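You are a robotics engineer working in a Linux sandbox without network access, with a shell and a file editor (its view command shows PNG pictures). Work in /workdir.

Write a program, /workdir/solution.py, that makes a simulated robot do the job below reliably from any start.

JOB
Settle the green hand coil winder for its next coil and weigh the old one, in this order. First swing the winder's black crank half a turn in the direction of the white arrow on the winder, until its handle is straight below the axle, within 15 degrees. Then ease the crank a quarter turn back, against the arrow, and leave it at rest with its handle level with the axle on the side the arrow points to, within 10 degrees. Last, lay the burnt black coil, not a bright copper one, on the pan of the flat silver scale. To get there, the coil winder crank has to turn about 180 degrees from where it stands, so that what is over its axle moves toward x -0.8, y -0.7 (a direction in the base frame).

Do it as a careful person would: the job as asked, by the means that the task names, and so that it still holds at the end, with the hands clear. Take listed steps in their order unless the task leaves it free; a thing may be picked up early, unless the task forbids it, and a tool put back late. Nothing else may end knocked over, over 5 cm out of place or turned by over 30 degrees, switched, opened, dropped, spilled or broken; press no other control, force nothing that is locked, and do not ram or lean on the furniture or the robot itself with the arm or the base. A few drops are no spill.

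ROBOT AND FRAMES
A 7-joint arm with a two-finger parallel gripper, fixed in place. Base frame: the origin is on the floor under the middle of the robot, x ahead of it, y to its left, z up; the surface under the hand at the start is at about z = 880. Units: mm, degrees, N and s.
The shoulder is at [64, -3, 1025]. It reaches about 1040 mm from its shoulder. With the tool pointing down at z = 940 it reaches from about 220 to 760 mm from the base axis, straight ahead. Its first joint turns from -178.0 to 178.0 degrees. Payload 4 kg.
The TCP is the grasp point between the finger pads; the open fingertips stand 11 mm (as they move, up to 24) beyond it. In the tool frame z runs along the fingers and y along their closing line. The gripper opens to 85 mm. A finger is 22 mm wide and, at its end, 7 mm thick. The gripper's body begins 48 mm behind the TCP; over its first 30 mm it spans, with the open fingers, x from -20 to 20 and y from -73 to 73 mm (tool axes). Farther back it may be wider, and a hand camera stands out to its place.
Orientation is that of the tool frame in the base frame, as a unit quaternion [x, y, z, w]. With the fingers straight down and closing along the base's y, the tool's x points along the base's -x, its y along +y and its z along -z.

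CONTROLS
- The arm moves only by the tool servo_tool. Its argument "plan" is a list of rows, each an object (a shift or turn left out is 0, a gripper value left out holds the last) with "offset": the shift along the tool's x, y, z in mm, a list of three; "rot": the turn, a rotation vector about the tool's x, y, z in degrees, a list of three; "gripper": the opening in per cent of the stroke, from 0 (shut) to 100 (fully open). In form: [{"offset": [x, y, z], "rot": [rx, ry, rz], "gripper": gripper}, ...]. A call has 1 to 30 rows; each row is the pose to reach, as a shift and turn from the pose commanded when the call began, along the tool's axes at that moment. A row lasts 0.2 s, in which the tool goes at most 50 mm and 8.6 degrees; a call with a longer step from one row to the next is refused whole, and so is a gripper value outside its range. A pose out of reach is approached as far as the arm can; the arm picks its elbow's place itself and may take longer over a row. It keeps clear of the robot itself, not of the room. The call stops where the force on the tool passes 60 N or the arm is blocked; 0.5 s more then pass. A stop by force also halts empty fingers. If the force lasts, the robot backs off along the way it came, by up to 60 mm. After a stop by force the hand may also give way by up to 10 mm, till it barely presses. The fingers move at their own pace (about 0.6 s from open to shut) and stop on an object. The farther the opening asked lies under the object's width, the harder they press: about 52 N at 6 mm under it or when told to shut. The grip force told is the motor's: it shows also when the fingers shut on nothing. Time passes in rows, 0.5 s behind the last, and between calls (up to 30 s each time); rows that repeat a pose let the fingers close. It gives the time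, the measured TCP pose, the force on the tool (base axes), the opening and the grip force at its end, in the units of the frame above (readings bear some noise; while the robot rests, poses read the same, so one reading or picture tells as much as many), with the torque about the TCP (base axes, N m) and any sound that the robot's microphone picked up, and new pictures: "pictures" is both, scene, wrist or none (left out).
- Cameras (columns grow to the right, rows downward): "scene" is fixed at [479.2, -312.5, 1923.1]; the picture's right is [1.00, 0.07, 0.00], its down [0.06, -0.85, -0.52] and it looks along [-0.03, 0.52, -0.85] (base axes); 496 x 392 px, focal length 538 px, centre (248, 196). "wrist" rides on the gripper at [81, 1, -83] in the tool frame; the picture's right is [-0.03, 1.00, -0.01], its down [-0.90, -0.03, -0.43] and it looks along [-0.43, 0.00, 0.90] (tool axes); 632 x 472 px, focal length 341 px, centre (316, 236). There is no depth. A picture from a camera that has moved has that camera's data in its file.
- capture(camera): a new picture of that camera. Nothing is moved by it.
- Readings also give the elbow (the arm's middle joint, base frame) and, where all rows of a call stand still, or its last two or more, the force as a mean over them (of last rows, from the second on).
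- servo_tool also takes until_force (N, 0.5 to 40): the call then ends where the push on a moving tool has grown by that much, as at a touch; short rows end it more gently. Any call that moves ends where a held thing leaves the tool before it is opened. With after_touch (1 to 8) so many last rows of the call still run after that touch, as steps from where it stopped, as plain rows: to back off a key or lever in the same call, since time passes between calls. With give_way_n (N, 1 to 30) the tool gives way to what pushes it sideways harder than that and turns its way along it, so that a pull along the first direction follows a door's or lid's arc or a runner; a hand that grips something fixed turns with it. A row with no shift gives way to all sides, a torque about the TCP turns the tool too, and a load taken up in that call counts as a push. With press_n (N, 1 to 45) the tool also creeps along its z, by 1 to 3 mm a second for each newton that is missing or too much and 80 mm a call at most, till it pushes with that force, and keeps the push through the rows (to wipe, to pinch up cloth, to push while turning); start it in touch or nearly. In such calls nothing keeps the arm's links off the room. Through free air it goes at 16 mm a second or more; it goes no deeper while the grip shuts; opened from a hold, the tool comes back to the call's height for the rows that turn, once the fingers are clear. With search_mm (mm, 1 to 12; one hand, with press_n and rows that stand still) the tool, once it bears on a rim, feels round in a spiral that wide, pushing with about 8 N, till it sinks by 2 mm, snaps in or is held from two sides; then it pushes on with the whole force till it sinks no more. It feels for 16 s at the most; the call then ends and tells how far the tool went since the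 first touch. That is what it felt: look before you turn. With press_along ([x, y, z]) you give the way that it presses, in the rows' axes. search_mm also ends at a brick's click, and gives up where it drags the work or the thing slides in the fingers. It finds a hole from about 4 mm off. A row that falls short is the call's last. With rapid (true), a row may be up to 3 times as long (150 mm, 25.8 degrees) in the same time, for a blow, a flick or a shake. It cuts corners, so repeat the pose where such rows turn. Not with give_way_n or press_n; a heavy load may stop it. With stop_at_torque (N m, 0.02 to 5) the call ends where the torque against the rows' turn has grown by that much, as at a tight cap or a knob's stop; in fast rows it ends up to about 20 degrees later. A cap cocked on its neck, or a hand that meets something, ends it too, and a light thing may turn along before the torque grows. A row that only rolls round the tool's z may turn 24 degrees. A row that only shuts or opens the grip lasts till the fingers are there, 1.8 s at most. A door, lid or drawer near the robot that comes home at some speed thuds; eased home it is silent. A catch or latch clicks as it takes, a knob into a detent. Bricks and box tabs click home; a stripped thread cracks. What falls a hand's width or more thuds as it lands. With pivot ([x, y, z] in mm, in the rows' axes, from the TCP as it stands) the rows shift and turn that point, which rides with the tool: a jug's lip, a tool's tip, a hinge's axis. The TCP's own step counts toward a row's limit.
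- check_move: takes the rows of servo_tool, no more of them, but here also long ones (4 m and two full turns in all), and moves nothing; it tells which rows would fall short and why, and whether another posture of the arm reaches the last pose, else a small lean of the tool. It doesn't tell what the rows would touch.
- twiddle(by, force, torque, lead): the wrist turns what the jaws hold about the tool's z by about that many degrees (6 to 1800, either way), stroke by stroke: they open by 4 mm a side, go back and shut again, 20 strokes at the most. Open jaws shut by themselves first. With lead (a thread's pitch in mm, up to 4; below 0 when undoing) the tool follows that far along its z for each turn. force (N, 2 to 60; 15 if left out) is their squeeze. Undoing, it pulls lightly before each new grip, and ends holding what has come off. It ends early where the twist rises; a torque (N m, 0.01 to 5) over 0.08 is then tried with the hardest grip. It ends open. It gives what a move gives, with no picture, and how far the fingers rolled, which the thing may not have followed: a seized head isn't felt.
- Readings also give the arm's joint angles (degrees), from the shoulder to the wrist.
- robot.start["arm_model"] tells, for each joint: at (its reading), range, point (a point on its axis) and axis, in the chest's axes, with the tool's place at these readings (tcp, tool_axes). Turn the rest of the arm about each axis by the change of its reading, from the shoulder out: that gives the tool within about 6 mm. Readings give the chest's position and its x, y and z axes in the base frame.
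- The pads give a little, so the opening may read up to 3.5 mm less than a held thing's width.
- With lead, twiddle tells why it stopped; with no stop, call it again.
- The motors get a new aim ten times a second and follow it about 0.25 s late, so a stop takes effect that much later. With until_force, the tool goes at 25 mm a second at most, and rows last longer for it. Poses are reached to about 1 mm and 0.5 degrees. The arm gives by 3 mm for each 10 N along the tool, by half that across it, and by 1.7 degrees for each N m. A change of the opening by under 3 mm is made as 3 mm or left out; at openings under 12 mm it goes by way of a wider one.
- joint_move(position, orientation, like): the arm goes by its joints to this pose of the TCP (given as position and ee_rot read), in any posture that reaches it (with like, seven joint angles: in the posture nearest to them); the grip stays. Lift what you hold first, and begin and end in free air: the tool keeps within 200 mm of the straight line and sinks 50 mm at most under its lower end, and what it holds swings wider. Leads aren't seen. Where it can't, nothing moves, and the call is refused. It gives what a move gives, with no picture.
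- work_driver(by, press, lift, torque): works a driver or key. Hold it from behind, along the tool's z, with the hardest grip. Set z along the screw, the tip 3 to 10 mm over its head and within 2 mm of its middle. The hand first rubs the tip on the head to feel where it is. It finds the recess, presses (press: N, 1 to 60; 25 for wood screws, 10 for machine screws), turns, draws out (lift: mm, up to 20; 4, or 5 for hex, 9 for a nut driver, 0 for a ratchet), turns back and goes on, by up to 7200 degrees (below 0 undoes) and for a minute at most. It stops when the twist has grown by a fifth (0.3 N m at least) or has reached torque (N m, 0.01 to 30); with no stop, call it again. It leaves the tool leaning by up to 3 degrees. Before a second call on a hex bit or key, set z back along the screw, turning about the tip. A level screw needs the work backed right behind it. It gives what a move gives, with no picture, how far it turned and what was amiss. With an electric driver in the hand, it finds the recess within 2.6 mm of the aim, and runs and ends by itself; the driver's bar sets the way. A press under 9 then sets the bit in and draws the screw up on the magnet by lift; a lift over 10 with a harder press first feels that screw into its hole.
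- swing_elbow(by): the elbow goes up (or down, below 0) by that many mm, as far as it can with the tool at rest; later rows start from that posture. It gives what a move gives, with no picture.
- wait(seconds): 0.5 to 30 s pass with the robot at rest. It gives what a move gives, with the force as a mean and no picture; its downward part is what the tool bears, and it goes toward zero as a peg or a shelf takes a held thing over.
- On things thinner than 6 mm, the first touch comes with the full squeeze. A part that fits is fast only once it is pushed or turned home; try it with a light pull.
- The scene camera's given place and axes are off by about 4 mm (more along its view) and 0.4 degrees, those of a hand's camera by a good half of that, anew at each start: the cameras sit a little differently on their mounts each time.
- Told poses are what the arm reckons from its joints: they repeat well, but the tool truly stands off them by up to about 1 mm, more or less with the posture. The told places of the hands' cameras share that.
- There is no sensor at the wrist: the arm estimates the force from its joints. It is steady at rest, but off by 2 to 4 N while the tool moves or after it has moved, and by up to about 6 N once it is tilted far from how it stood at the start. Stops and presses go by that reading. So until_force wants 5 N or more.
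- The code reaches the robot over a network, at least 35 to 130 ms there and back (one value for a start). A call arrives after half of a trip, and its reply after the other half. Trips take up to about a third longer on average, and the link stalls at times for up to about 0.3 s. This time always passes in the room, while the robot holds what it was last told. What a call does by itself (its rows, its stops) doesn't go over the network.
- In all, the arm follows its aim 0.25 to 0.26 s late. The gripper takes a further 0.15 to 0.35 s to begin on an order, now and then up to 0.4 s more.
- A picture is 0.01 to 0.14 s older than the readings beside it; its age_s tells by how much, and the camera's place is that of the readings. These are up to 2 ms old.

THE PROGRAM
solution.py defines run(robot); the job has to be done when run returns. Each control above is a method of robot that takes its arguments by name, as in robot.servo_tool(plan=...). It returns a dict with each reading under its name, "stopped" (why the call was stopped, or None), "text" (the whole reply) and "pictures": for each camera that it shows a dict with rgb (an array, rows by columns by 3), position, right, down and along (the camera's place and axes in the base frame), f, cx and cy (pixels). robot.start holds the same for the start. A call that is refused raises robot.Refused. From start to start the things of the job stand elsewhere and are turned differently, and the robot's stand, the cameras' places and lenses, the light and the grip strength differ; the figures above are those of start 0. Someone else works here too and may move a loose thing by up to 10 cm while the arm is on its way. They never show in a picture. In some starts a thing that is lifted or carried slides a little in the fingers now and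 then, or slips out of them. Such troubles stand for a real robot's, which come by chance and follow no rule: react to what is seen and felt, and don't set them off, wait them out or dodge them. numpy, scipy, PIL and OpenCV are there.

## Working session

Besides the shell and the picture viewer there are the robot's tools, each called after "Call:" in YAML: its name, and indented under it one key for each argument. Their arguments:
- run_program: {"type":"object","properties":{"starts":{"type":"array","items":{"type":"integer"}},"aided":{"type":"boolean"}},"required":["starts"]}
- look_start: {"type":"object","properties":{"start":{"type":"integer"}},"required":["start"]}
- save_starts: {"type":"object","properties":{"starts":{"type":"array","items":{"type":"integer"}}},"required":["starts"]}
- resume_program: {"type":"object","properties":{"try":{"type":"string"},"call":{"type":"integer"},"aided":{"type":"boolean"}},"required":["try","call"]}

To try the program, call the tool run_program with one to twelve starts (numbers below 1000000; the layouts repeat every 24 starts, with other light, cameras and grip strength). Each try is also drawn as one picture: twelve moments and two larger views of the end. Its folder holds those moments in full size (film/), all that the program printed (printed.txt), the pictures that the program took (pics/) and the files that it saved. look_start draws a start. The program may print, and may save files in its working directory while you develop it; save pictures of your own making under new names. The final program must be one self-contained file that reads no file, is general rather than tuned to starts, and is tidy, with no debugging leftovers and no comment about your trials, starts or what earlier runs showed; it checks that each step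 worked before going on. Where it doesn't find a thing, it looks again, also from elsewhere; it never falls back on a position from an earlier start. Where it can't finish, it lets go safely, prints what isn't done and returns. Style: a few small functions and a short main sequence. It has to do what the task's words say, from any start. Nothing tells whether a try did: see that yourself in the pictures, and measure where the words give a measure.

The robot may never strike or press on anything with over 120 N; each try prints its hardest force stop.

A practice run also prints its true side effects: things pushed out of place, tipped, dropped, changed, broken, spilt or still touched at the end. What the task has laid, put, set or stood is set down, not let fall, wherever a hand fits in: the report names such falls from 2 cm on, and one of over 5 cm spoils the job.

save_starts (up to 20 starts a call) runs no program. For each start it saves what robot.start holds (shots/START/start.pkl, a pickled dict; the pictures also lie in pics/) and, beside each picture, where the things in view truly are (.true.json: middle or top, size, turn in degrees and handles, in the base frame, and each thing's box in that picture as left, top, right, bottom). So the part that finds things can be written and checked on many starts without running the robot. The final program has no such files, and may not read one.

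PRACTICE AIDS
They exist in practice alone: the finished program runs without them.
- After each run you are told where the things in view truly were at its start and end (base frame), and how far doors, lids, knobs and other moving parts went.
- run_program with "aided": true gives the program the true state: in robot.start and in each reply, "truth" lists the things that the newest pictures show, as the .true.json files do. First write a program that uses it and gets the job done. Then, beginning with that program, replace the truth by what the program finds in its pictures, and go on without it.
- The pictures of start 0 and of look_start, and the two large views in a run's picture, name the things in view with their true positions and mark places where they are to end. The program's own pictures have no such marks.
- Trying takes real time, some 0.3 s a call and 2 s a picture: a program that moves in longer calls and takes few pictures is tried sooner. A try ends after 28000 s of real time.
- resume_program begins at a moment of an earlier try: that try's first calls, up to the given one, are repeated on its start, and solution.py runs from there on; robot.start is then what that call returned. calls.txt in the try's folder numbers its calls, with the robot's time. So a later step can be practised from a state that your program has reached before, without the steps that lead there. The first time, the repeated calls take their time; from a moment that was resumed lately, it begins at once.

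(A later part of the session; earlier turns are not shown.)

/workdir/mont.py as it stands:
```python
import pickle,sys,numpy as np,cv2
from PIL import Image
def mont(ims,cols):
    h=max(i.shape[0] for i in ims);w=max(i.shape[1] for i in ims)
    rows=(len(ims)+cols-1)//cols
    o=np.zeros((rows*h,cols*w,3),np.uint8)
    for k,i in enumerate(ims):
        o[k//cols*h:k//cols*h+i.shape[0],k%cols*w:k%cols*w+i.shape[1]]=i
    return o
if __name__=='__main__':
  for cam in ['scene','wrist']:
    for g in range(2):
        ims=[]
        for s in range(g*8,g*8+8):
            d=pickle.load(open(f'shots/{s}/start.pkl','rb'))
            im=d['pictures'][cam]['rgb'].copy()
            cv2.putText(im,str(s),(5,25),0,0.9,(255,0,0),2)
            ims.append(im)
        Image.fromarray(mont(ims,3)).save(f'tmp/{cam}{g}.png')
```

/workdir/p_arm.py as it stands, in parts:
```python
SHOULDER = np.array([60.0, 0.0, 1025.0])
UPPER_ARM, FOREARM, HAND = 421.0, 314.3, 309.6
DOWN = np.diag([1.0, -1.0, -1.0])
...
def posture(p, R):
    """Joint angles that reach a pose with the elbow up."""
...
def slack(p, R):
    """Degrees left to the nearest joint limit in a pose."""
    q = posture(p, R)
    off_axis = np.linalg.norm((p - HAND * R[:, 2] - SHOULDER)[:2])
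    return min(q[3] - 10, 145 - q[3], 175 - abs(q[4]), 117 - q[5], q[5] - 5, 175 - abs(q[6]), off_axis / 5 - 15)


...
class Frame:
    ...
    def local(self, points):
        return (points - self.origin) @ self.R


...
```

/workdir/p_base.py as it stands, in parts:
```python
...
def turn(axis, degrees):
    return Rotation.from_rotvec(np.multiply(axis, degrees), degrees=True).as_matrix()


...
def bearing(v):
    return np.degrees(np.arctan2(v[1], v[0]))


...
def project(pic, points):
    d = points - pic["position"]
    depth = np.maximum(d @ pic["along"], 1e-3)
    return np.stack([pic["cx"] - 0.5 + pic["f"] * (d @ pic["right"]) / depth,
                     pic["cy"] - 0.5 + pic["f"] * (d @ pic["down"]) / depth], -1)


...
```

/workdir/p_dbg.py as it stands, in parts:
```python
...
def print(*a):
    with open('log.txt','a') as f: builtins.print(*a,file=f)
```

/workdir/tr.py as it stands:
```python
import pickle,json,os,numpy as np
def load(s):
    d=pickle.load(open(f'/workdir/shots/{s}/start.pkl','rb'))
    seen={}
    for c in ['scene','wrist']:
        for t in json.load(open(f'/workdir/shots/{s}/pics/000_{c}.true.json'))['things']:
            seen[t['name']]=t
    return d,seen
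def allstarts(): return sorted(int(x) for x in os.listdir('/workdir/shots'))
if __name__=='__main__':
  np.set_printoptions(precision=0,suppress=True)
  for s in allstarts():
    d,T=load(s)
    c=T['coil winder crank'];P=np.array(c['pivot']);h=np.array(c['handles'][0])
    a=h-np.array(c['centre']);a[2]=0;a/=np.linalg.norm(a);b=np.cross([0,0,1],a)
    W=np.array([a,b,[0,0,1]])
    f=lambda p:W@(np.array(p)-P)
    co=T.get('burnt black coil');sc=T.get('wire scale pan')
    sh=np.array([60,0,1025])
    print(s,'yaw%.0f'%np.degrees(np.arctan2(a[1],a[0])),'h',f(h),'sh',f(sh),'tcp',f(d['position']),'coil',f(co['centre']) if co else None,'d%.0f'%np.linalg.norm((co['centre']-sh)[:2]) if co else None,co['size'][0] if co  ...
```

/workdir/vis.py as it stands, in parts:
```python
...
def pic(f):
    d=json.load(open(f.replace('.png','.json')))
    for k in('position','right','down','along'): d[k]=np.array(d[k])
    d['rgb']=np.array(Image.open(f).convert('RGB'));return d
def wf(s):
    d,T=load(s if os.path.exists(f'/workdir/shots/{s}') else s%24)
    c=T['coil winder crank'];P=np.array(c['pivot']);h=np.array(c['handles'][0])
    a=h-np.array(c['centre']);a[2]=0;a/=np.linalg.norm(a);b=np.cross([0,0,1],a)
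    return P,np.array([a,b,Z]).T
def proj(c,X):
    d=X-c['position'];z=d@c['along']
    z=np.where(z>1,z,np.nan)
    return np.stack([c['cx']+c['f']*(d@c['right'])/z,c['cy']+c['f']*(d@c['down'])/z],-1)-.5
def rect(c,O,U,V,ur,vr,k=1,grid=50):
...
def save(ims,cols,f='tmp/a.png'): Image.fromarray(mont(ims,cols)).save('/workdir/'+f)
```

```bash
cd /workdir; cat > lg.py <<'E'
import sys,re,numpy as np
from vis import wf
np.set_printoptions(precision=0,suppress=True,linewidth=200)
d=sys.argv[1];s=int(d.rstrip('/').split('start')[-1]);P,W=wf(s)
t0=float(sys.argv[2]) if len(sys.argv)>2 else 0;t1=float(sys.argv[3]) if len(sys.argv)>3 else 1e9
t=0
f=lambda v:' '.join('%.0f'%x for x in v)
for l in open(d+'/log.txt'):
    m=re.match(r't (\S+) p (\[.*?\]) q (\[.*?\]) F (\[.*?\]) M (\[.*?\]) g (\S+) (\S+) (.*)',l)
    if m:
        t=float(m[1]);p=(np.array(eval(m[2]))-P)@W
        if t0<=t<=t1: print('\n%.0f p'%t,f(p[:2]),'%.1f'%p[2],'|q',f(eval(m[3])),'|F',f(np.array(eval(m[4]))@W),'|M',' '.join('%.1f'%x for x in np.array(eval(m[5]))@W),'|g',m[6],m[7],'' if m[8]=='None' else m[8],end='')
    elif t0<=t<=t1: print(' '+l.strip().split('[')[0] if l.startswith('   err') else '\n'+l.strip()[:150],end='')
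print()
E
python lg.py runs/006_start12 0 72; python lg.py runs/006_start6 10 46
```

```text
0 p 102 -194 189.8 |q -2 3 27 67 -2 110 -151 |F 0 0 0 |M 0.0 0.0 0.0 |g 85.3 0.0 
4 p 29 -31 172.9 |q 10 18 1 57 26 105 -87 |F 2 1 -0 |M -0.1 0.2 0.1 |g 85.3 0.0 
5 p 29 -31 172.5 |q 10 18 1 57 26 105 -87 |F 2 2 -0 |M -0.2 0.3 0.0 |g 85.3 0.0  err 0.3 0.3 
6 p 114 -29 172.0 |q -16 25 2 41 -1 112 -66 |F 1 1 0 |M -0.1 0.2 0.1 |g 85.3 0.0  err 1.3 0.3 
ARROWS [(array([ 534.24358091,  -20.23386291, 1135.        ]), np.float64(275.56555229537645)), (array([ 534.05574586,  -18.38708959, 1135.        ]),
WINDER [ 533.9  -21.1 1051.8] -84.24836733416969
HANDLE [151.1   0.3  79.1] ang -0.2 [array([0.53, 0.51, 0.47]), array([0.15, 0.19, 0.33])]
8 p 133 -6 140.2 |q -27 26 -0 48 -14 103 -60 |F 2 0 0 |M -0.0 0.3 0.1 |g 85.3 0.1  err 1.5 0.3 
9 p 134 -6 140.5 |q -27 26 -0 48 -14 103 -60 |F 1 -0 -0 |M 0.1 0.2 0.1 |g 45.1 0.1 
10 p 126 3 79.3 |q -26 24 -0 62 -13 91 -59 |F 3 0 0 |M -0.0 0.4 0.1 |g 45.1 0.0  err 0.6 0.2 
11 p 127 3 80.4 |q -32 22 -2 68 -22 85 -51 |F 2 -2 -0 |M 0.3 0.3 -0.0 |g 45.1 0.1  err 0.8 0.3 
12 p 127 3 80.0 |q -32 22 -2 68 -22 85 -52 |F 2 -4 -0 |M 0.0 0.4 -0.1 |g 21.6 17.2 
15 p 127 -54 58.9 |q -58 9 -1 120 -75 66 26 |F 2 -2 10 |M -0.3 0.3 0.1 |g 21.6 18.0  err 2.4 0.9 
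17 p 127 -54 58.7 |q -58 9 -1 120 -76 66 26 |F 2 -1 3 |M -0.4 0.2 0.2 |g 45.1 0.0 
19 p 126 -53 53.8 |q -31 22 -1 71 -15 91 -54 |F 3 0 2 |M 0.1 0.5 0.1 |g 45.1 0.1  err 2.9 1.2 
20 p 126 -54 53.6 |q -31 22 -1 71 -16 91 -53 |F 3 -3 2 |M -0.1 0.4 0.0 |g 21.2 15.9 
23 p 126 -76 1.8 |q -56 10 -1 120 -67 61 20 |F -0 1 4 |M -0.0 0.1 0.1 |g 21.2 16.4  err 2.4 0.5 
24 p 126 -76 0.0 |q -56 10 -1 120 -66 60 20 |F 1 1 1 |M -0.2 0.2 0.2 |g 45.1 0.1 
26 p 127 -78 0.8 |q -42 24 1 85 -32 86 -30 |F 2 -1 1 |M 0.2 0.2 0.1 |g 45.1 0.1  err 1.0 0.1 
28 p 127 -79 0.6 |q -42 24 1 85 -32 86 -30 |F 2 -4 1 |M 0.2 0.4 0.0 |g 21.6 17.3 
30 p 127 -54 -57.0 |q -63 32 -6 115 -70 71 41 |F 2 -6 1 |M 0.1 0.0 0.4 |g 21.6 17.3  err 0.6 0.4 
32 p 127 -53 -56.6 |q -62 32 -6 115 -70 71 40 |F 2 -2 1 |M -0.1 0.1 0.3 |g 45.1 0.0 
34 p 127 -54 -57.0 |q -36 30 5 84 -32 82 -31 |F 1 -1 1 |M 0.1 0.1 -0.0 |g 45.1 0.0  err 0.6 0.2 
35 p 126 -57 -58.4 |q -36 30 5 85 -32 82 -31 |F 1 -6 1 |M 0.1 0.1 -0.1 |g 21.6 17.7 
38 p 127 5 -81.4 |q -56 36 -10 109 -70 63 32 |F 1 -4 -2 |M -0.0 0.0 0.1 |g 21.6 18.0  err 2.9 0.6 
39 p 126 6 -77.4 |q -56 35 -9 108 -70 63 31 |F 2 -1 0 |M -0.1 0.1 0.0 |g 45.1 0.4 
43 p 134 -6 139.3 |q -20 25 13 49 -20 103 -56 |F 1 0 -0 |M 0.1 0.2 0.0 |g 45.1 0.1  err 1.1 0.2 
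44 p 134 -6 138.3 |q -20 25 13 50 -20 103 -56 |F 1 0 0 |M -0.0 0.2 -0.1 |g 85.3 0.1 
45 p 115 -22 175.4 |q -10 24 16 43 -7 110 -63 |F 1 -0 -1 |M 0.0 0.2 0.1 |g 85.3 0.0  err 0.6 0.3 
47 p 29 -23 175.4 |q 19 20 17 54 20 105 -82 |F 2 2 -1 |M -0.3 0.1 -0.1 |g 85.3 0.0  err 0.6 0.3 
HANDLE [149.7   3.8 -79.5] ang -177.2 [array([0.37, 0.49, 0.35]), array([0.53, 0.52, 0.49])]
49 p 133 -1 139.6 |q -19 26 15 48 -21 104 -57 |F 1 -1 1 |M 0.1 0.2 -0.1 |g 85.3 0.2  err 0.6 0.3 
50 p 134 -1 138.9 |q -19 26 15 48 -21 104 -57 |F 1 -1 1 |M 0.1 0.1 -0.0 |g 45.1 0.0 
53 p 126 6 -80.2 |q -17 28 13 85 -22 66 -46 |F 2 -0 0 |M -0.0 0.3 0.1 |g 45.1 0.1  err 0.7 0.2 
55 p 127 6 -79.2 |q -56 36 -10 108 -71 63 32 |F 3 -0 1 |M -0.2 0.2 0.2 |g 45.1 0.1  err 1.0 0.2 
56 p 127 6 -81.3 |q -56 36 -10 109 -71 63 32 |F 2 -2 1 |M -0.2 0.2 0.3 |g 21.6 16.5 
59 p 127 -58 -57.1 |q -36 30 5 84 -31 83 -32 |F 3 -13 -11 |M 0.2 0.3 -0.2 |g 21.6 17.8  err 5.3 0.7 
60 p 127 -58 -57.0 |q -35 30 6 84 -31 83 -32 |F 2 -1 -0 |M 0.1 0.4 0.0 |g 45.1 0.0 
62 p 125 -47 -57.2 |q -62 33 -7 115 -71 71 42 |F 3 -2 1 |M -0.1 0.3 0.1 |g 45.1 0.2  err 5.3 1.1 
64 p 126 -48 -58.8 |q -63 33 -7 115 -71 71 42 |F 2 -5 1 |M -0.0 0.4 0.0 |g 21.2 16.0 
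67 p 126 -76 0.1 |q -41 24 3 85 -32 87 -31 |F -2 1 -1 |M -0.3 0.2 -0.1 |g 21.2 15.2  err 1.7 0.6 
68 p 126 -76 0.4 |q -41 24 3 84 -32 87 -31 |F 2 -1 1 |M -0.1 0.3 0.0 |g 44.7 0.1 
71 p 128 -79 140.3 |q -17 17 7 59 -3 104 -60 |F 3 -0 0 |M 0.1 0.5 -0.0 |g 44.7 0.1  err 2.2 0.9 

10 p 128 -0 78.0 |q -61 19 2 70 -14 85 -69 |F -1 2 2 |M -0.4 -0.3 -0.1 |g 45.1 0.1  err 0.3 0.3 
11 p 127 -1 79.5 |q -75 24 -2 69 -31 92 -57 |F 2 1 2 |M -0.3 -0.2 0.1 |g 45.1 0.0  err 1.4 0.3 
13 p 128 -0 78.3 |q -76 24 -2 69 -31 92 -56 |F 2 3 3 |M -0.1 -0.2 -0.0 |g 21.6 13.6 
16 p 128 -57 55.1 |q -96 9 -1 119 -69 71 15 |F 6 3 4 |M -0.5 0.2 0.5 |g 21.6 19.1  err 0.9 0.2 
17 p 128 -58 56.3 |q -96 8 -0 119 -69 71 15 |F 3 1 3 |M -0.7 0.1 0.3 |g 45.1 0.1 
19 p 128 -58 54.3 |q -78 21 -3 78 -28 92 -54 |F 2 2 2 |M -0.5 -0.1 0.1 |g 45.1 0.0  err 1.0 0.3 
21 p 128 -58 54.4 |q -78 21 -3 78 -28 92 -54 |F 3 3 3 |M -0.5 -0.1 0.1 |g 21.6 14.2 
24 p 128 -79 -0.5 |q -98 12 -1 124 -67 67 20 |F 4 7 5 |M -0.6 -0.1 0.5 |g 21.6 19.1  err 2.4 0.6 
26 p 128 -79 -0.6 |q -98 12 -1 124 -68 67 20 |F 4 1 5 |M -0.9 -0.2 0.6 |g 45.1 0.0 
28 p 128 -83 -2.3 |q -71 25 6 82 -25 93 -54 |F 1 1 3 |M -0.1 -0.2 -0.1 |g 45.1 0.1  err 2.2 0.6 
29 p 128 -80 -2.0 |q -71 25 6 82 -26 93 -54 |F 1 9 2 |M -0.2 -0.1 -0.1 |g 21.6 14.1 
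32 p 128 -58 -54.1 |q -89 18 1 119 -63 61 11 |F 6 8 11 |M -0.2 0.1 0.5 |g 21.3 14.0  err 4.1 0.5 
33 p 128 -58 -54.1 |q -89 18 1 119 -63 61 10 |F 5 -0 3 |M -0.2 0.0 0.5 |g 45.1 0.0 
35 p 126 -61 -62.1 |q -68 30 8 85 -27 86 -51 |F 1 -0 2 |M -0.1 -0.2 -0.1 |g 45.1 0.1  err 5.3 0.7 
37 p 126 -61 -62.0 |q -68 30 8 85 -27 86 -51 |F 2 4 3 |M -0.4 -0.2 -0.0 |g 21.3 21.6 
40 p 127 -3 -85.8 |q -86 26 -4 114 -67 54 11 |F 3 -4 -5 |M -0.1 0.1 0.3 |g 21.3 21.5  err 4.3 0.1 
41 p 127 -3 -85.6 |q -86 26 -3 114 -67 54 10 |F 3 0 3 |M -0.3 -0.1 0.0 |g 44.8 0.0 
45 p 136 -8 141.1 |q -49 19 24 59 -21 98 -65 |F 1 2 1 |M -0.3 -0.2 -0.0 |g 44.8 0.1  err 2.9 0.2 
```

```bash
cd /workdir; python - <<'E'
import glob,re,numpy as np
from vis import wf
for d in sorted(glob.glob('runs/00[67]_start*'),key=lambda d:int(d.split('start')[-1])):
    s=int(d.split('start')[-1]);P,W=wf(s);L=open(d+'/log.txt').read()
    m=re.search(r'WINDER \[(.*?)\] (\S+)',L)
    if not m: continue
    e=(np.array(m[1].split(),float)-P)@W
    print(s,e.round(1),'%.1f'%(float(m[2])-np.degrees(np.arctan2(W[1,0],W[0,0]))),[(' '.join(a.split()),b) for a,b in re.findall(r'HANDLE \[(.*?)\] ang (\S+)',L)],'maxerr',max(float(x) for x in re.findall(r'err (\S+)',L)))
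E
```

```text
0 [ 0.4 -1.4 -0.2] 0.4 [('153.3 0.3 80.5', '-0.2'), ('152.5 -2.9 -81.3', '178.0'), ('152.1 -80.5 1.7', '88.8')] maxerr 3.9
1 [-2.  -1.4  1. ] 0.5 [('148.9 0.4 77.3', '-0.3'), ('147.5 -0.3 -81.3', '179.8'), ('147.9 -79.2 3.5', '87.4')] maxerr 3.1
3 [ 1.5 -3.6 -0.6] 0.4 [('149.4 0.3 78.9', '-0.2'), ('149.3 -1.7 -79.1', '178.7'), ('148.8 -79.5 1.6', '88.9')] maxerr 5.0
4 [-0.4 -2.7 -0.7] 0.3 [('149.9 0.8 79.8', '-0.5'), ('150.2 -3. -80.6', '177.9'), ('149.5 -79.7 -1.2', '90.9')] maxerr 2.7
5 [ 0.5 -1.3  0.9] 0.3 [('154. 0. 80.7', '-0.0'), ('153.3 -1.2 -82.7', '179.2'), ('153.1 -81.5 -0.9', '90.6')] maxerr 2.6
6 [ 0.6 -1.5 -1.8] 0.1 [('149.9 0.8 78.7', '-0.6'), ('149. -9.2 -77.9', '173.3'), ('149. -79.4 -6.3', '94.5')] maxerr 5.3
7 [ 0.8 -0.7 -0.5] 0.0 [('149.8 0.6 79.3', '-0.4'), ('149.3 -2.8 -80.5', '178.0'), ('149. -79.1 -2.8', '92.0')] maxerr 2.2
8 [-1.5 -0.9  0.6] 0.5 [('151.9 0.9 78.7', '-0.7'), ('151.7 0.4 -81.2', '-179.7'), ('151. -80.2 -2.1', '91.5')] maxerr 2.6
10 [ 2.5 -0.6 -1.3] 0.2 [('148.7 0.2 81.', '-0.2'), ('148.8 -2. -77.9', '178.5'), ('148. -78.8 2.', '88.6')] maxerr 2.5
11 [ 3.3  1.5 -0.2] 0.3 [('149.2 0.2 79.6', '-0.1'), ('148.5 2.8 -79.2', '-178.0'), ('148.1 -79.2 2.7', '88.0')] maxerr 2.9
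12 [-0.7  2.  -0.2] 0.4 [('151.1 0.3 79.1', '-0.2'), ('149.7 3.8 -79.5', '-177.2'), ('150. -78.6 13.9', '80.0')] maxerr 5.3
13 [ 2.9  0.9 -2.1] -0.0 [('149.2 0.8 79.6', '-0.6'), ('148.5 2. -78.', '-178.5'), ('148.8 -78.9 1.6', '88.9')] maxerr 2.7
16 [ 1.4 -0.4 -1.5] 0.6 [('146.6 0.3 79.9', '-0.2'), ('146.8 0.8 -76.4', '-179.4'), ('146.4 -77.5 9.3', '83.2')] maxerr 5.4
17 [-0.1 -0.6 -0.7] 0.1 [('152.9 0.4 81.', '-0.3'), ('152.8 -2.6 -80.5', '178.1'), ('152.8 -81. -4.5', '93.2')] maxerr 2.1
18 [ 1.5 -4.2 -1.2] -0.2 [('150. 0.9 78.7', '-0.6'), ('149.5 -3.3 -81.1', '177.7'), ('149.4 -79.4 0.5', '89.6')] maxerr 6.4
19 [-0.5 -1.2  1.3] 0.1 [('150. 0.8 78.3', '-0.6'), ('149.3 0.4 -82.7', '-179.8'), ('149. -79.8 -1.4', '91.0')] maxerr 2.4
20 [-1.4 -2.3  2.4] 0.3 [('150. 0.6 78.6', '-0.4'), ('149.8 -0.6 -81.5', '179.6'), ('149.3 -79.8 -3.7', '92.7')] maxerr 3.0
21 [ 3.  -1.3 -2. ] -0.0 [('149.8 0.5 81.6', '-0.4'), ('150. -0.9 -80.', '179.4'), ('149.8 -79.3 -2.', '91.4')] maxerr 2.3
22 [ 0.9  0.1 -1.4] 0.2 [('150.6 0.5 79.9', '-0.4'), ('151. 0.7 -82.1', '-179.5'), ('150.3 -79.7 0.2', '89.8')] maxerr 2.5
23 [-1.9 -0.8  0.9] 0.2 [('152.9 0.5 80.1', '-0.4'), ('152.1 -2.3 -79.9', '178.4'), ('152. -80.5 -1.1', '90.8')] maxerr 3.3
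```

```bash
cd /workdir; cat >> vis.py <<'E'
def runs(pat='runs/00[567]_start*'):
    for d in sorted(glob.glob('/workdir/'+pat),key=lambda d:int(d.split('start')[-1])):
        fs=sorted(glob.glob(d+'/pics/*_wrist.png'))
        if len(fs)>3: yield int(d.split('start')[-1]),d,fs
E
python - <<'E'
from vis import *
A=[];B=[]
for s,d,fs in runs():
    P,W=wf(s);a,b,_=W.T
    im=rect(pic(fs[-1]),P-170*Z,a,b,(-700,50),(-150,600),.42,100);cv2.putText(im,str(s),(270,300),0,.8,(255,0,255),2);A.append(im)
    im=rect(pic(fs[-3]),P-170*Z,a,b,(0,750),(-250,500),.42,100);cv2.putText(im,str(s),(270,300),0,.8,(255,0,255),2);B.append(im)
save(A,6);save(B,6,'tmp/b.png')
E
```

```text
(no output)
```

View /workdir/tmp/a.png

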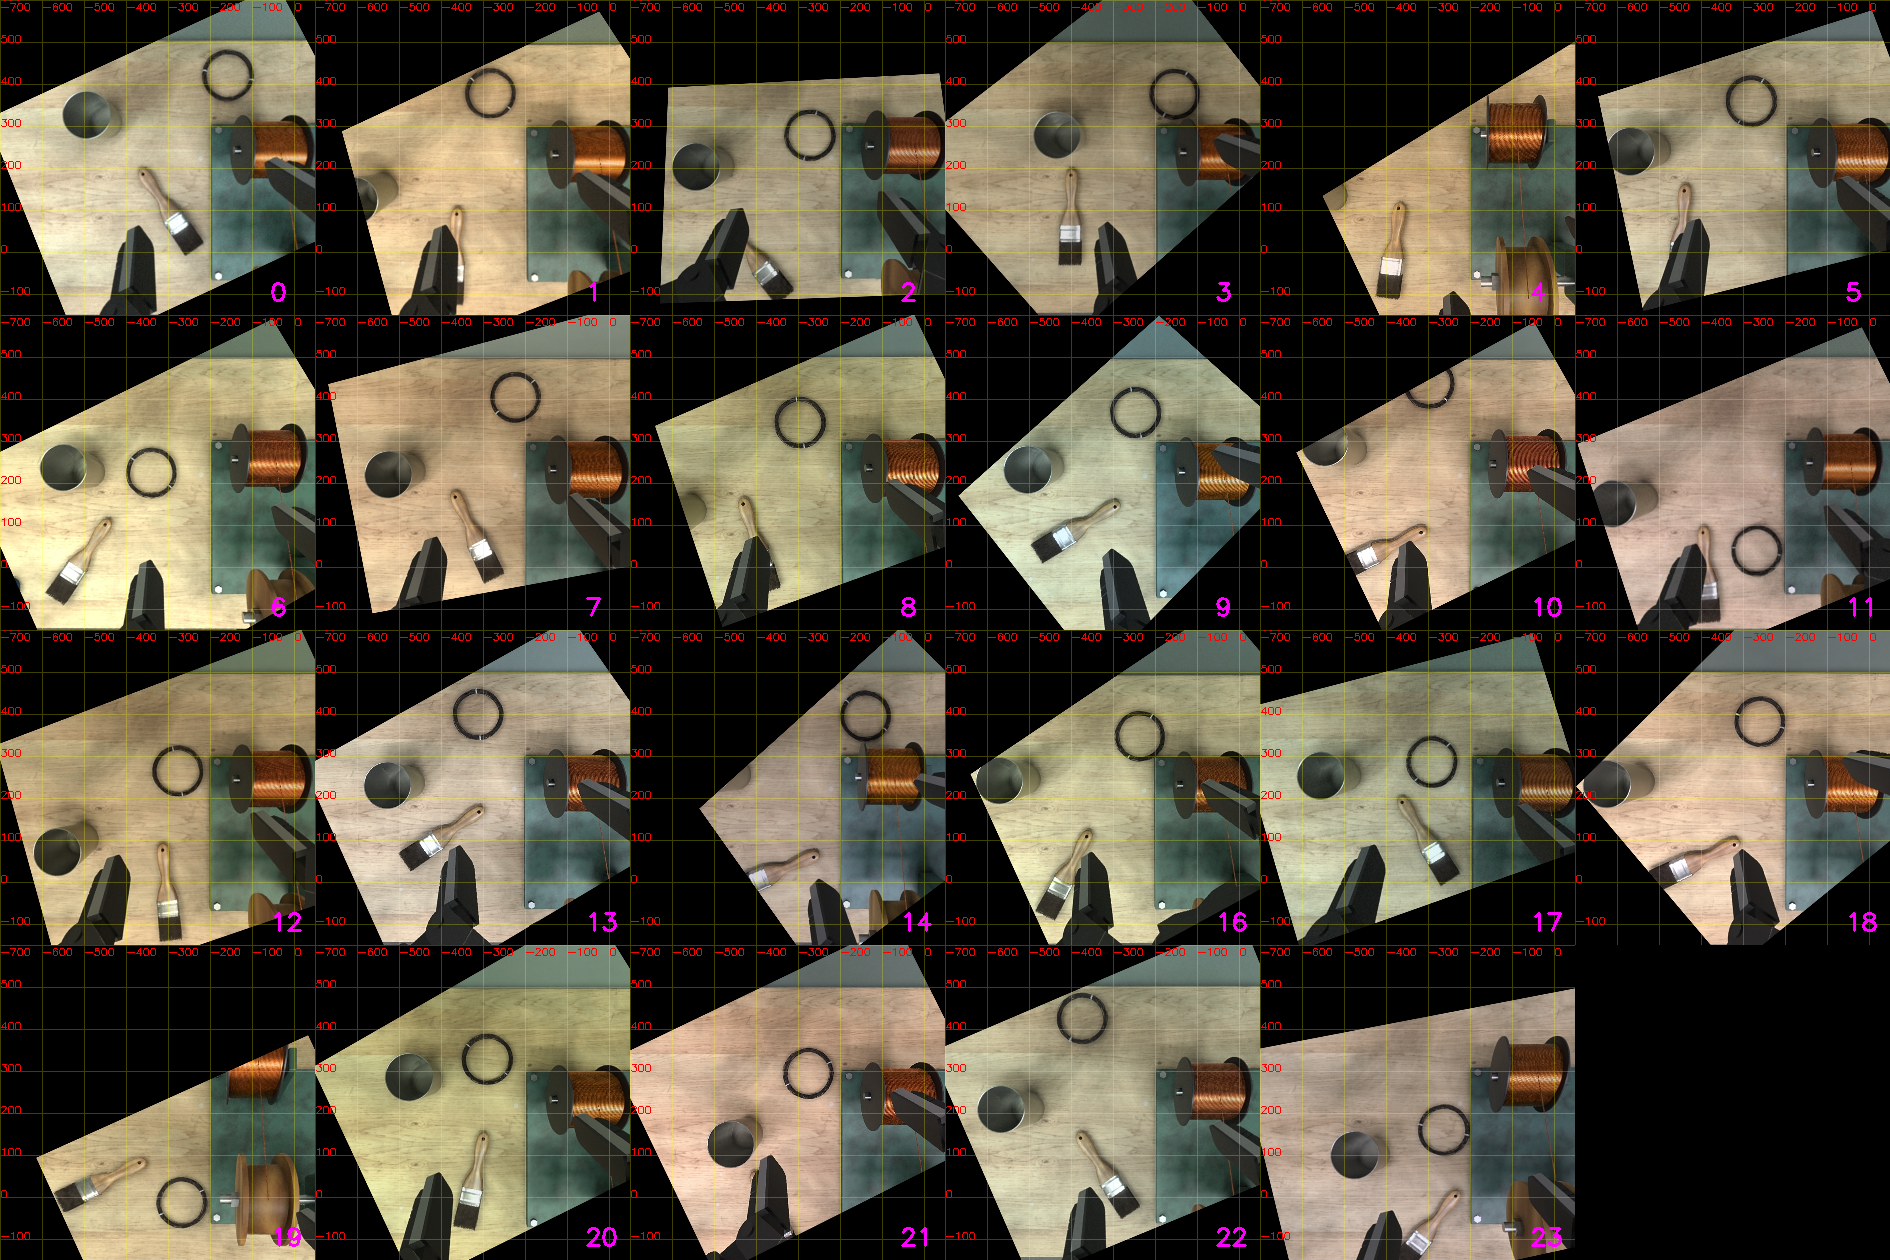

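View /workdir/tmp/b.png

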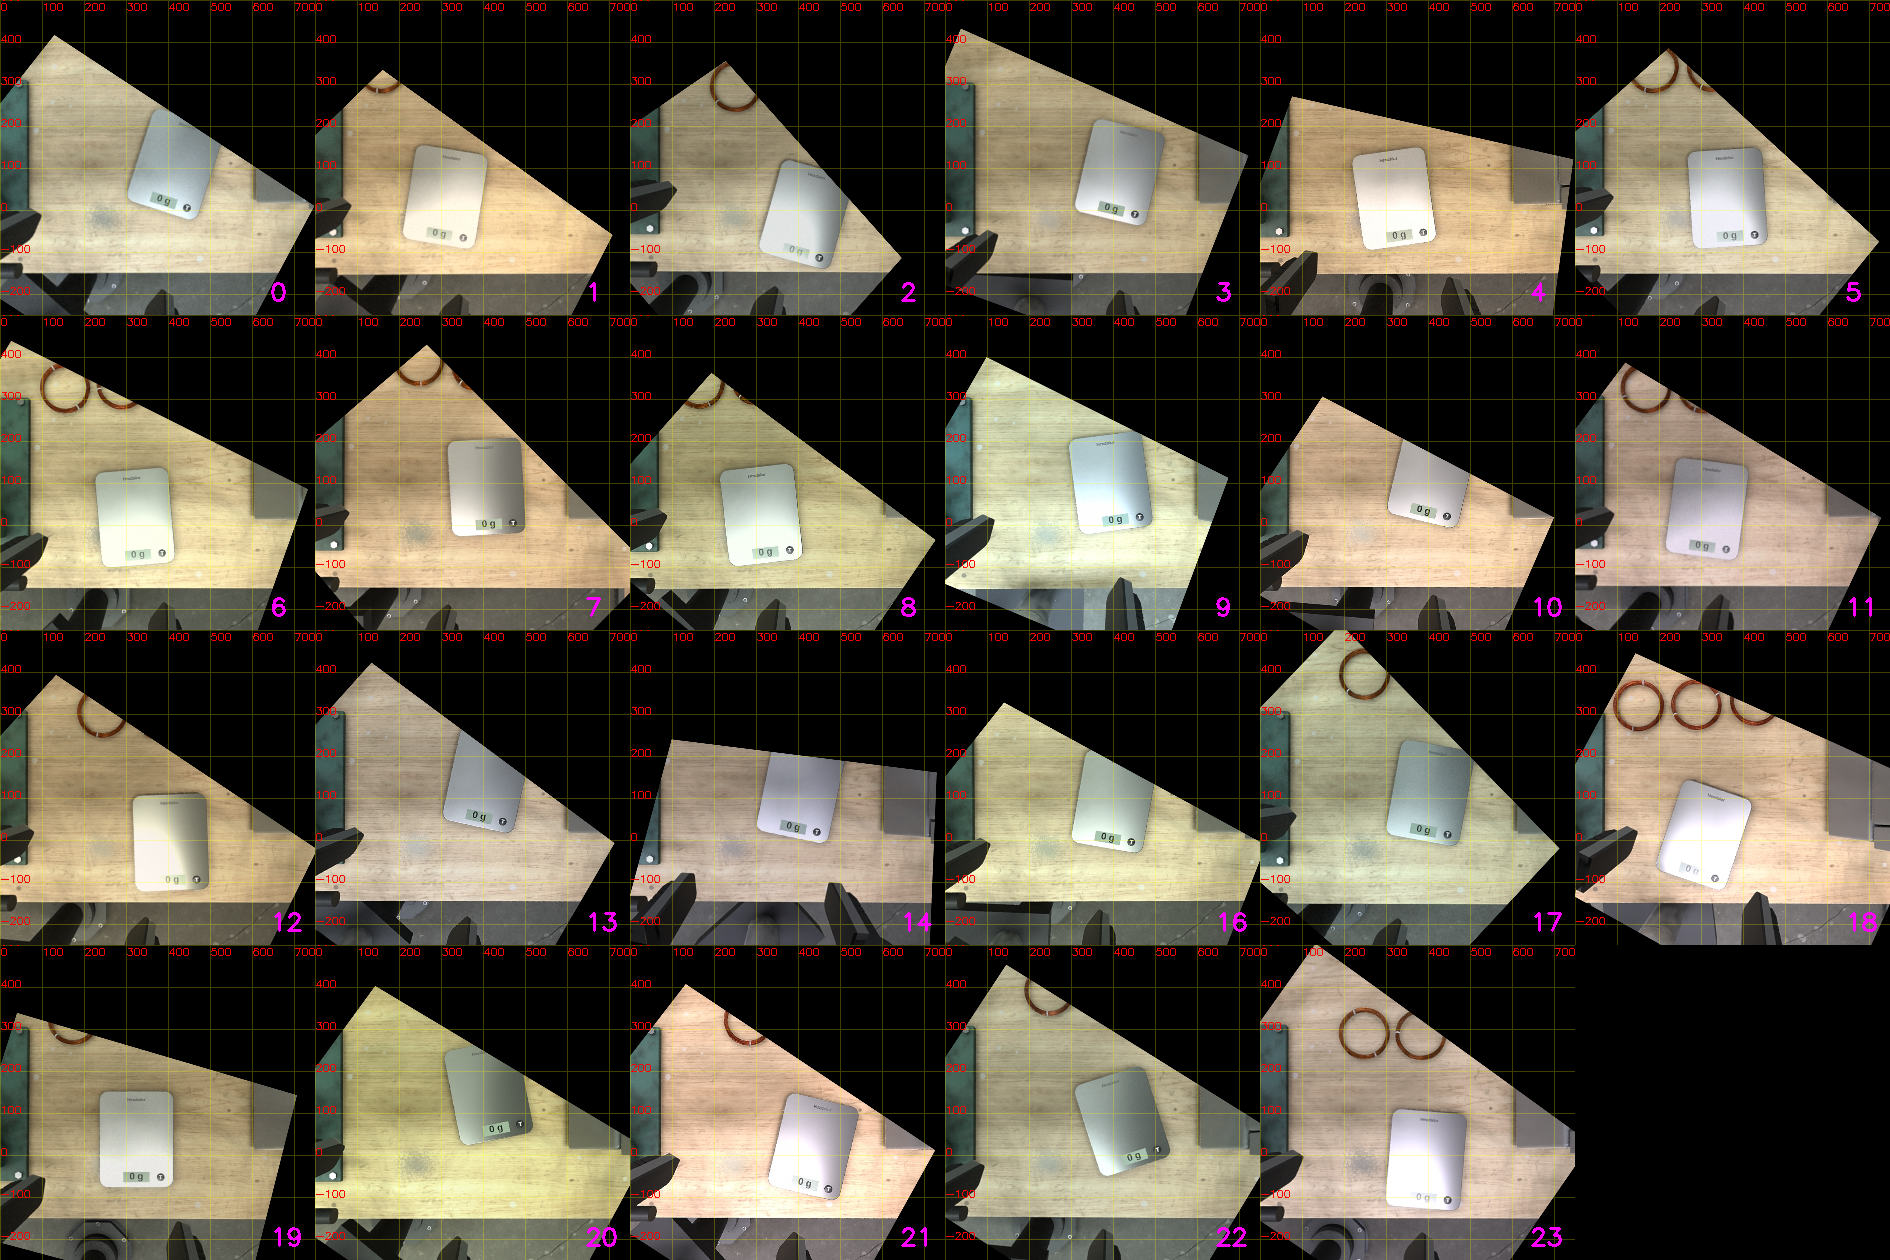

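```bash
cd /workdir; python - <<'E'
from vis import *
A=[]
for s in (4,15,2,12):
    P,W=wf(s);a,b,_=W.T;c=load(s)[0]['pictures']['scene']
    A.append(rect(c,P+b*390,a,Z,(-750,250),(0,500),.45,100))
BOX=[((-200,70),(-60,300),(-170,-158)),((-40,40),(-42,42),(-170,85)),((-160,-80),(-66,66),(-66,66)),((-165,-75),(182,298),(-128,-12)),((-600,-50),(380,500),(180,215)),((605,1000),(20,500),(-170,450))]
B=[]
for s in (4,3,1,14,9,11):
    P,W=wf(s);c=load(s)[0]['pictures']['scene'];k=1.3;im=cv2.resize(c['rgb'],None,fx=k,fy=k)
    for bx in BOX:
        for i in range(8):
            for j in (1,2,4):
                if not i&j:
                    p=[proj(c,P+W@[bx[0][n&1],bx[1][n>>1&1],bx[2][n>>2]])*k for n in(i,i|j)]
                    if np.isfinite(p).all(): cv2.line(im,tuple(p[0].astype(int)),tuple(p[1].astype(int)),(255,0,255))
    B.append(im)
a=mont(A,4);b=mont(B,3)
Image.fromarray(np.vstack([np.pad(a,((0,0),(0,b.shape[1]-a.shape[1]),(0,0))),b])).save('tmp/a.png')
E
```

```text
(no output)
```

View /workdir/tmp/a.png

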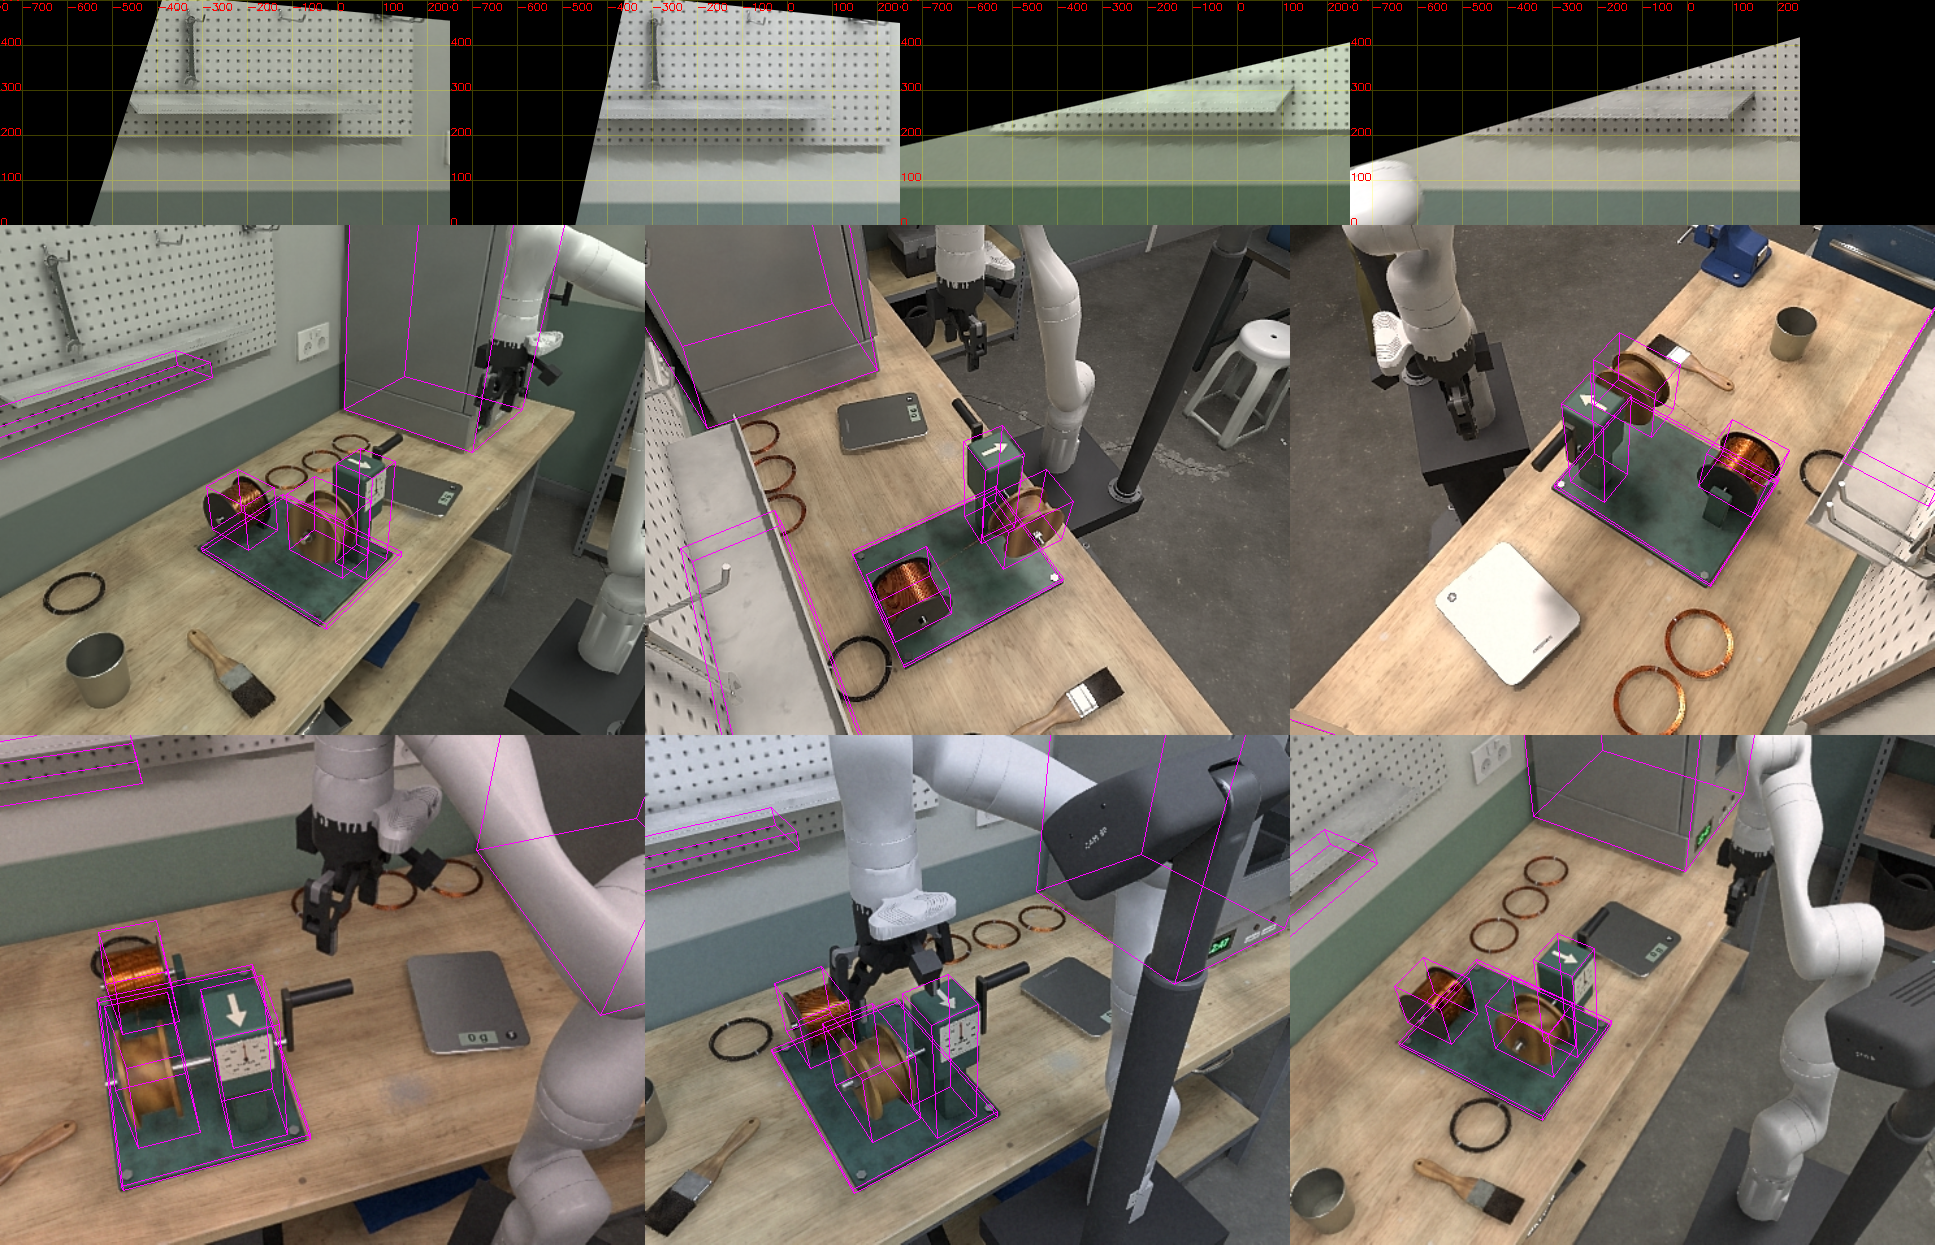

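```bash
cd /workdir; cat > p_clear.py <<'E'


COIL_R, WIRE_R = 55.5, 5.5
BOXES = np.array([
    [(-200, -60, -170), (70, 300, -154)],    # base plate
    [(-40, -45, -170), (40, 42, 86)],        # head
    [(40, -92, -12), (152, 12, 12)],         # crank, set level
    [(-198, -12, -12), (-40, 12, 12)],       # axle
    [(-180, 220, -170), (-45, 260, -55)],    # reel's post and pin
    [(-125, 0, -30), (-115, 240, 50)],       # wire
    [(-1500, 497, -170), (1500, 600, 900)],  # wall
    [(-470, 385, 225), (200, 500, 900)],     # shelf and hooks
    [(600, -20, -170), (1200, 500, 900)],    # oven
], float)
DRUMS = np.array([(-120, 0, 0, 40, 67), (-120, 240, -70, 45, 59)], float)
HAND_BALLS = np.array([(0, 0, -70, 36), (0, 0, -105, 43), (0, 0, -140, 46), (0, 0, -190, 46), (0, 0, -250, 48),
                       (86, 0, -92, 30), (55, 0, -120, 22), (-46, 0, -125, 22)]
                      + [(x, side * y, z, r) for side in (1, -1) for x, y, z, r in
                         [(0, 14, 12, 10), (0, 19, -10, 13), (0, 32, -38, 20), (0, 43, -70, 22), (55, 25, -160, 28)]], float)


def clearance(winder, p, R, others=(), load=None):
    q = posture(p, R)
    wrist = p - HAND * R[:, 2]
    elbow = SHOULDER + turn(Z, q[0]) @ turn(Y, q[1]) @ Z * UPPER_ARM
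    balls = HAND_BALLS if load is None else np.vstack([HAND_BALLS, load])
    at = winder.local(np.vstack([p + balls[:, :3] @ R.T, np.linspace(wrist, elbow, 9), np.linspace(elbow, SHOULDER, 9)]))[:, None]
    radii = np.r_[balls[:, 3], [50] * 18][:, None]
    boxes = np.array([*BOXES, *others])
    to_boxes = np.linalg.norm(at - np.clip(at, boxes[:, 0], boxes[:, 1]), axis=-1)
    d = at - DRUMS[:, :3]
    to_drums = np.hypot(np.maximum(abs(d[..., 0]) - DRUMS[:, 3], 0), np.maximum(np.hypot(d[..., 1], d[..., 2]) - DRUMS[:, 4], 0))
    return (np.hstack([to_boxes, to_drums]) - radii).min()


def coil_grip(centre, yaw, tilt, side):
    R = turn(Z, yaw) @ DOWN @ turn(Y, tilt)
    return centre - R @ [-min(8, tilt / 4), side * COIL_R, 19], R
E
cat > t_clear.py <<'E'
exec(open('p_base.py').read()+open('p_arm.py').read()+open('p_clear.py').read())
from vis import wf,load,allstarts,save
np.set_printoptions(precision=0,suppress=True,linewidth=200)
ims=[]
for s in (14,0,9,8):
    d=load(s)[0];c=d['pictures']['scene'];p=np.array(d['position']);R=Rotation.from_quat(d['ee_rot']).as_matrix()
    k=2.2;im=cv2.resize(c['rgb'],None,fx=k,fy=k)
    for b in HAND_BALLS:
        x=p+R@b[:3];u=(project(c,x)+.5)*k
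        cv2.circle(im,tuple(u.astype(int)),int(k*b[3]*c['f']/((x-c['position'])@c['along'])),(255,0,255))
    u=((project(c,p)+.5)*k).astype(int);im=np.pad(im,((400,400),(400,400),(0,0)))
    ims.append(im[u[1]+20:u[1]+460,u[0]+200:u[0]+600])
save(ims,4)
for s in range(24):
    P,W=wf(s);w=Frame(P,bearing(W[:,0]));c=np.array(load(s)[1]['burnt black coil']['centre']);az=bearing(c-SHOULDER);o=''
    for tilt in range(0,75,10):
        sc=lambda g:min(clearance(w,*g),slack(*g),40) if slack(*g)>0 else -99
        b=max(((y,sd) for y in range(-180,180,10) for sd in(1,-1)),key=lambda k:sc(coil_grip(c,az+k[0],tilt,k[1]))-abs(k[0])/100)
        g=coil_grip(c,az+b[0],tilt,b[1])
        o+='|%d: '%tilt+('-' if sc(g)<-90 else 'y%d c%.0f s%.0f'%(b[0],clearance(w,*g),slack(*g)))
    print(s,o)
E
python t_clear.py
```

```text
0 |0: -|10: -|20: -|30: y-10 c10 s13|40: y-20 c22 s29|50: y-20 c14 s26|60: y-30 c2 s36|70: y-30 c-4 s40
1 |0: -|10: -|20: y-30 c24 s23|30: y30 c42 s43|40: y-30 c73 s34|50: y-30 c91 s35|60: y-40 c81 s40|70: y-30 c94 s42
2 |0: -|10: y40 c71 s13|20: y30 c67 s37|30: y40 c49 s45|40: y-30 c95 s39|50: y-40 c98 s44|60: y-40 c99 s46|70: y-40 c100 s50
3 |0: y-90 c-41 s5|10: y-30 c-9 s21|20: y10 c18 s31|30: y30 c34 s35|40: y40 c35 s38|50: y40 c40 s44|60: y40 c34 s46|70: y40 c22 s47
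4 |0: -|10: -|20: -|30: -|40: -|50: -|60: -|70: -
5 |0: -|10: y40 c40 s15|20: y30 c62 s38|30: y-20 c81 s40|40: y-30 c96 s39|50: y-40 c102 s44|60: y-40 c104 s46|70: y-40 c105 s50
6 |0: -|10: -|20: y-30 c47 s27|30: y-30 c50 s42|40: y-50 c62 s48|50: y-50 c62 s47|60: y-40 c152 s44|70: y-30 c137 s43
7 |0: -|10: -|20: y30 c23 s15|30: y10 c43 s39|40: y-20 c53 s35|50: y-30 c60 s36|60: y-40 c50 s37|70: y-30 c54 s41
8 |0: -|10: -|20: y30 c63 s32|30: y30 c48 s40|40: y-30 c97 s41|50: y-40 c97 s39|60: y-40 c104 s46|70: y-30 c95 s40
9 |0: y-90 c-32 s14|10: y-30 c-15 s26|20: y20 c9 s45|30: y0 c26 s31|40: y-20 c30 s27|50: y-30 c26 s32|60: y-40 c10 s46|70: y30 c-5 s35
10 |0: -|10: -|20: -|30: -|40: y-20 c-31 s5|50: y-20 c1 s25|60: y-20 c-22 s16|70: y-30 c-22 s12
11 |0: y0 c74 s52|10: y0 c65 s44|20: y-40 c76 s43|30: y-50 c84 s44|40: y-50 c88 s44|50: y-40 c86 s41|60: y-60 c89 s41|70: y-70 c86 s34
12 |0: y90 c22 s2|10: y40 c60 s21|20: y20 c66 s41|30: y-20 c87 s42|40: y-30 c90 s38|50: y-40 c95 s45|60: y-40 c96 s46|70: y-40 c97 s48
13 |0: -|10: -|20: y20 c23 s23|30: y-30 c49 s43|40: y-50 c46 s45|50: y-50 c42 s47|60: y-40 c48 s41|70: y-30 c63 s42
14 |0: -|10: -|20: y-10 c10 s10|30: y0 c24 s35|40: y20 c30 s34|50: y30 c24 s36|60: y30 c28 s35|70: y30 c30 s41
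15 |0: -|10: -|20: y10 c37 s29|30: y-10 c59 s40|40: y-30 c42 s41|50: y-40 c33 s39|60: y-40 c32 s46|70: y-40 c27 s51
16 |0: -|10: y40 c4 s19|20: y0 c41 s34|30: y-20 c55 s42|40: y-30 c54 s39|50: y-40 c49 s45|60: y-40 c46 s46|70: y-40 c40 s49
17 |0: y90 c43 s39|10: y10 c98 s43|20: y0 c98 s42|30: y-30 c110 s41|40: y-40 c114 s42|50: y-40 c116 s42|60: y-40 c117 s46|70: y-50 c121 s46
18 |0: -|10: y-30 c-32 s17|20: y-20 c1 s40|30: y10 c21 s32|40: y-20 c25 s28|50: y-30 c26 s33|60: y-40 c10 s46|70: y-40 c-3 s49
19 |0: y80 c16 s16|10: y40 c43 s29|20: y0 c68 s42|30: y-30 c79 s41|40: y-40 c83 s43|50: y-40 c83 s43|60: y-40 c82 s46|70: y-40 c80 s45
20 |0: -|10: y40 c48 s18|20: y30 c57 s40|30: y-20 c95 s42|40: y-30 c105 s38|50: y-40 c109 s45|60: y-40 c110 s46|70: y-40 c109 s49
21 |0: y90 c8 s3|10: y40 c41 s21|20: y20 c57 s42|30: y-20 c75 s42|40: y-30 c80 s38|50: y-40 c87 s45|60: y-40 c91 s46|70: y-40 c89 s48
22 |0: -|10: -|20: -|30: -|40: -|50: y0 c-20 s13|60: y-40 c7 s10|70: y-20 c19 s21
23 |0: -|10: y40 c53 s16|20: y30 c39 s39|30: y-20 c78 s41|40: y-30 c81 s39|50: y-40 c85 s45|60: y-40 c86 s46|70: y-40 c87 s49
```

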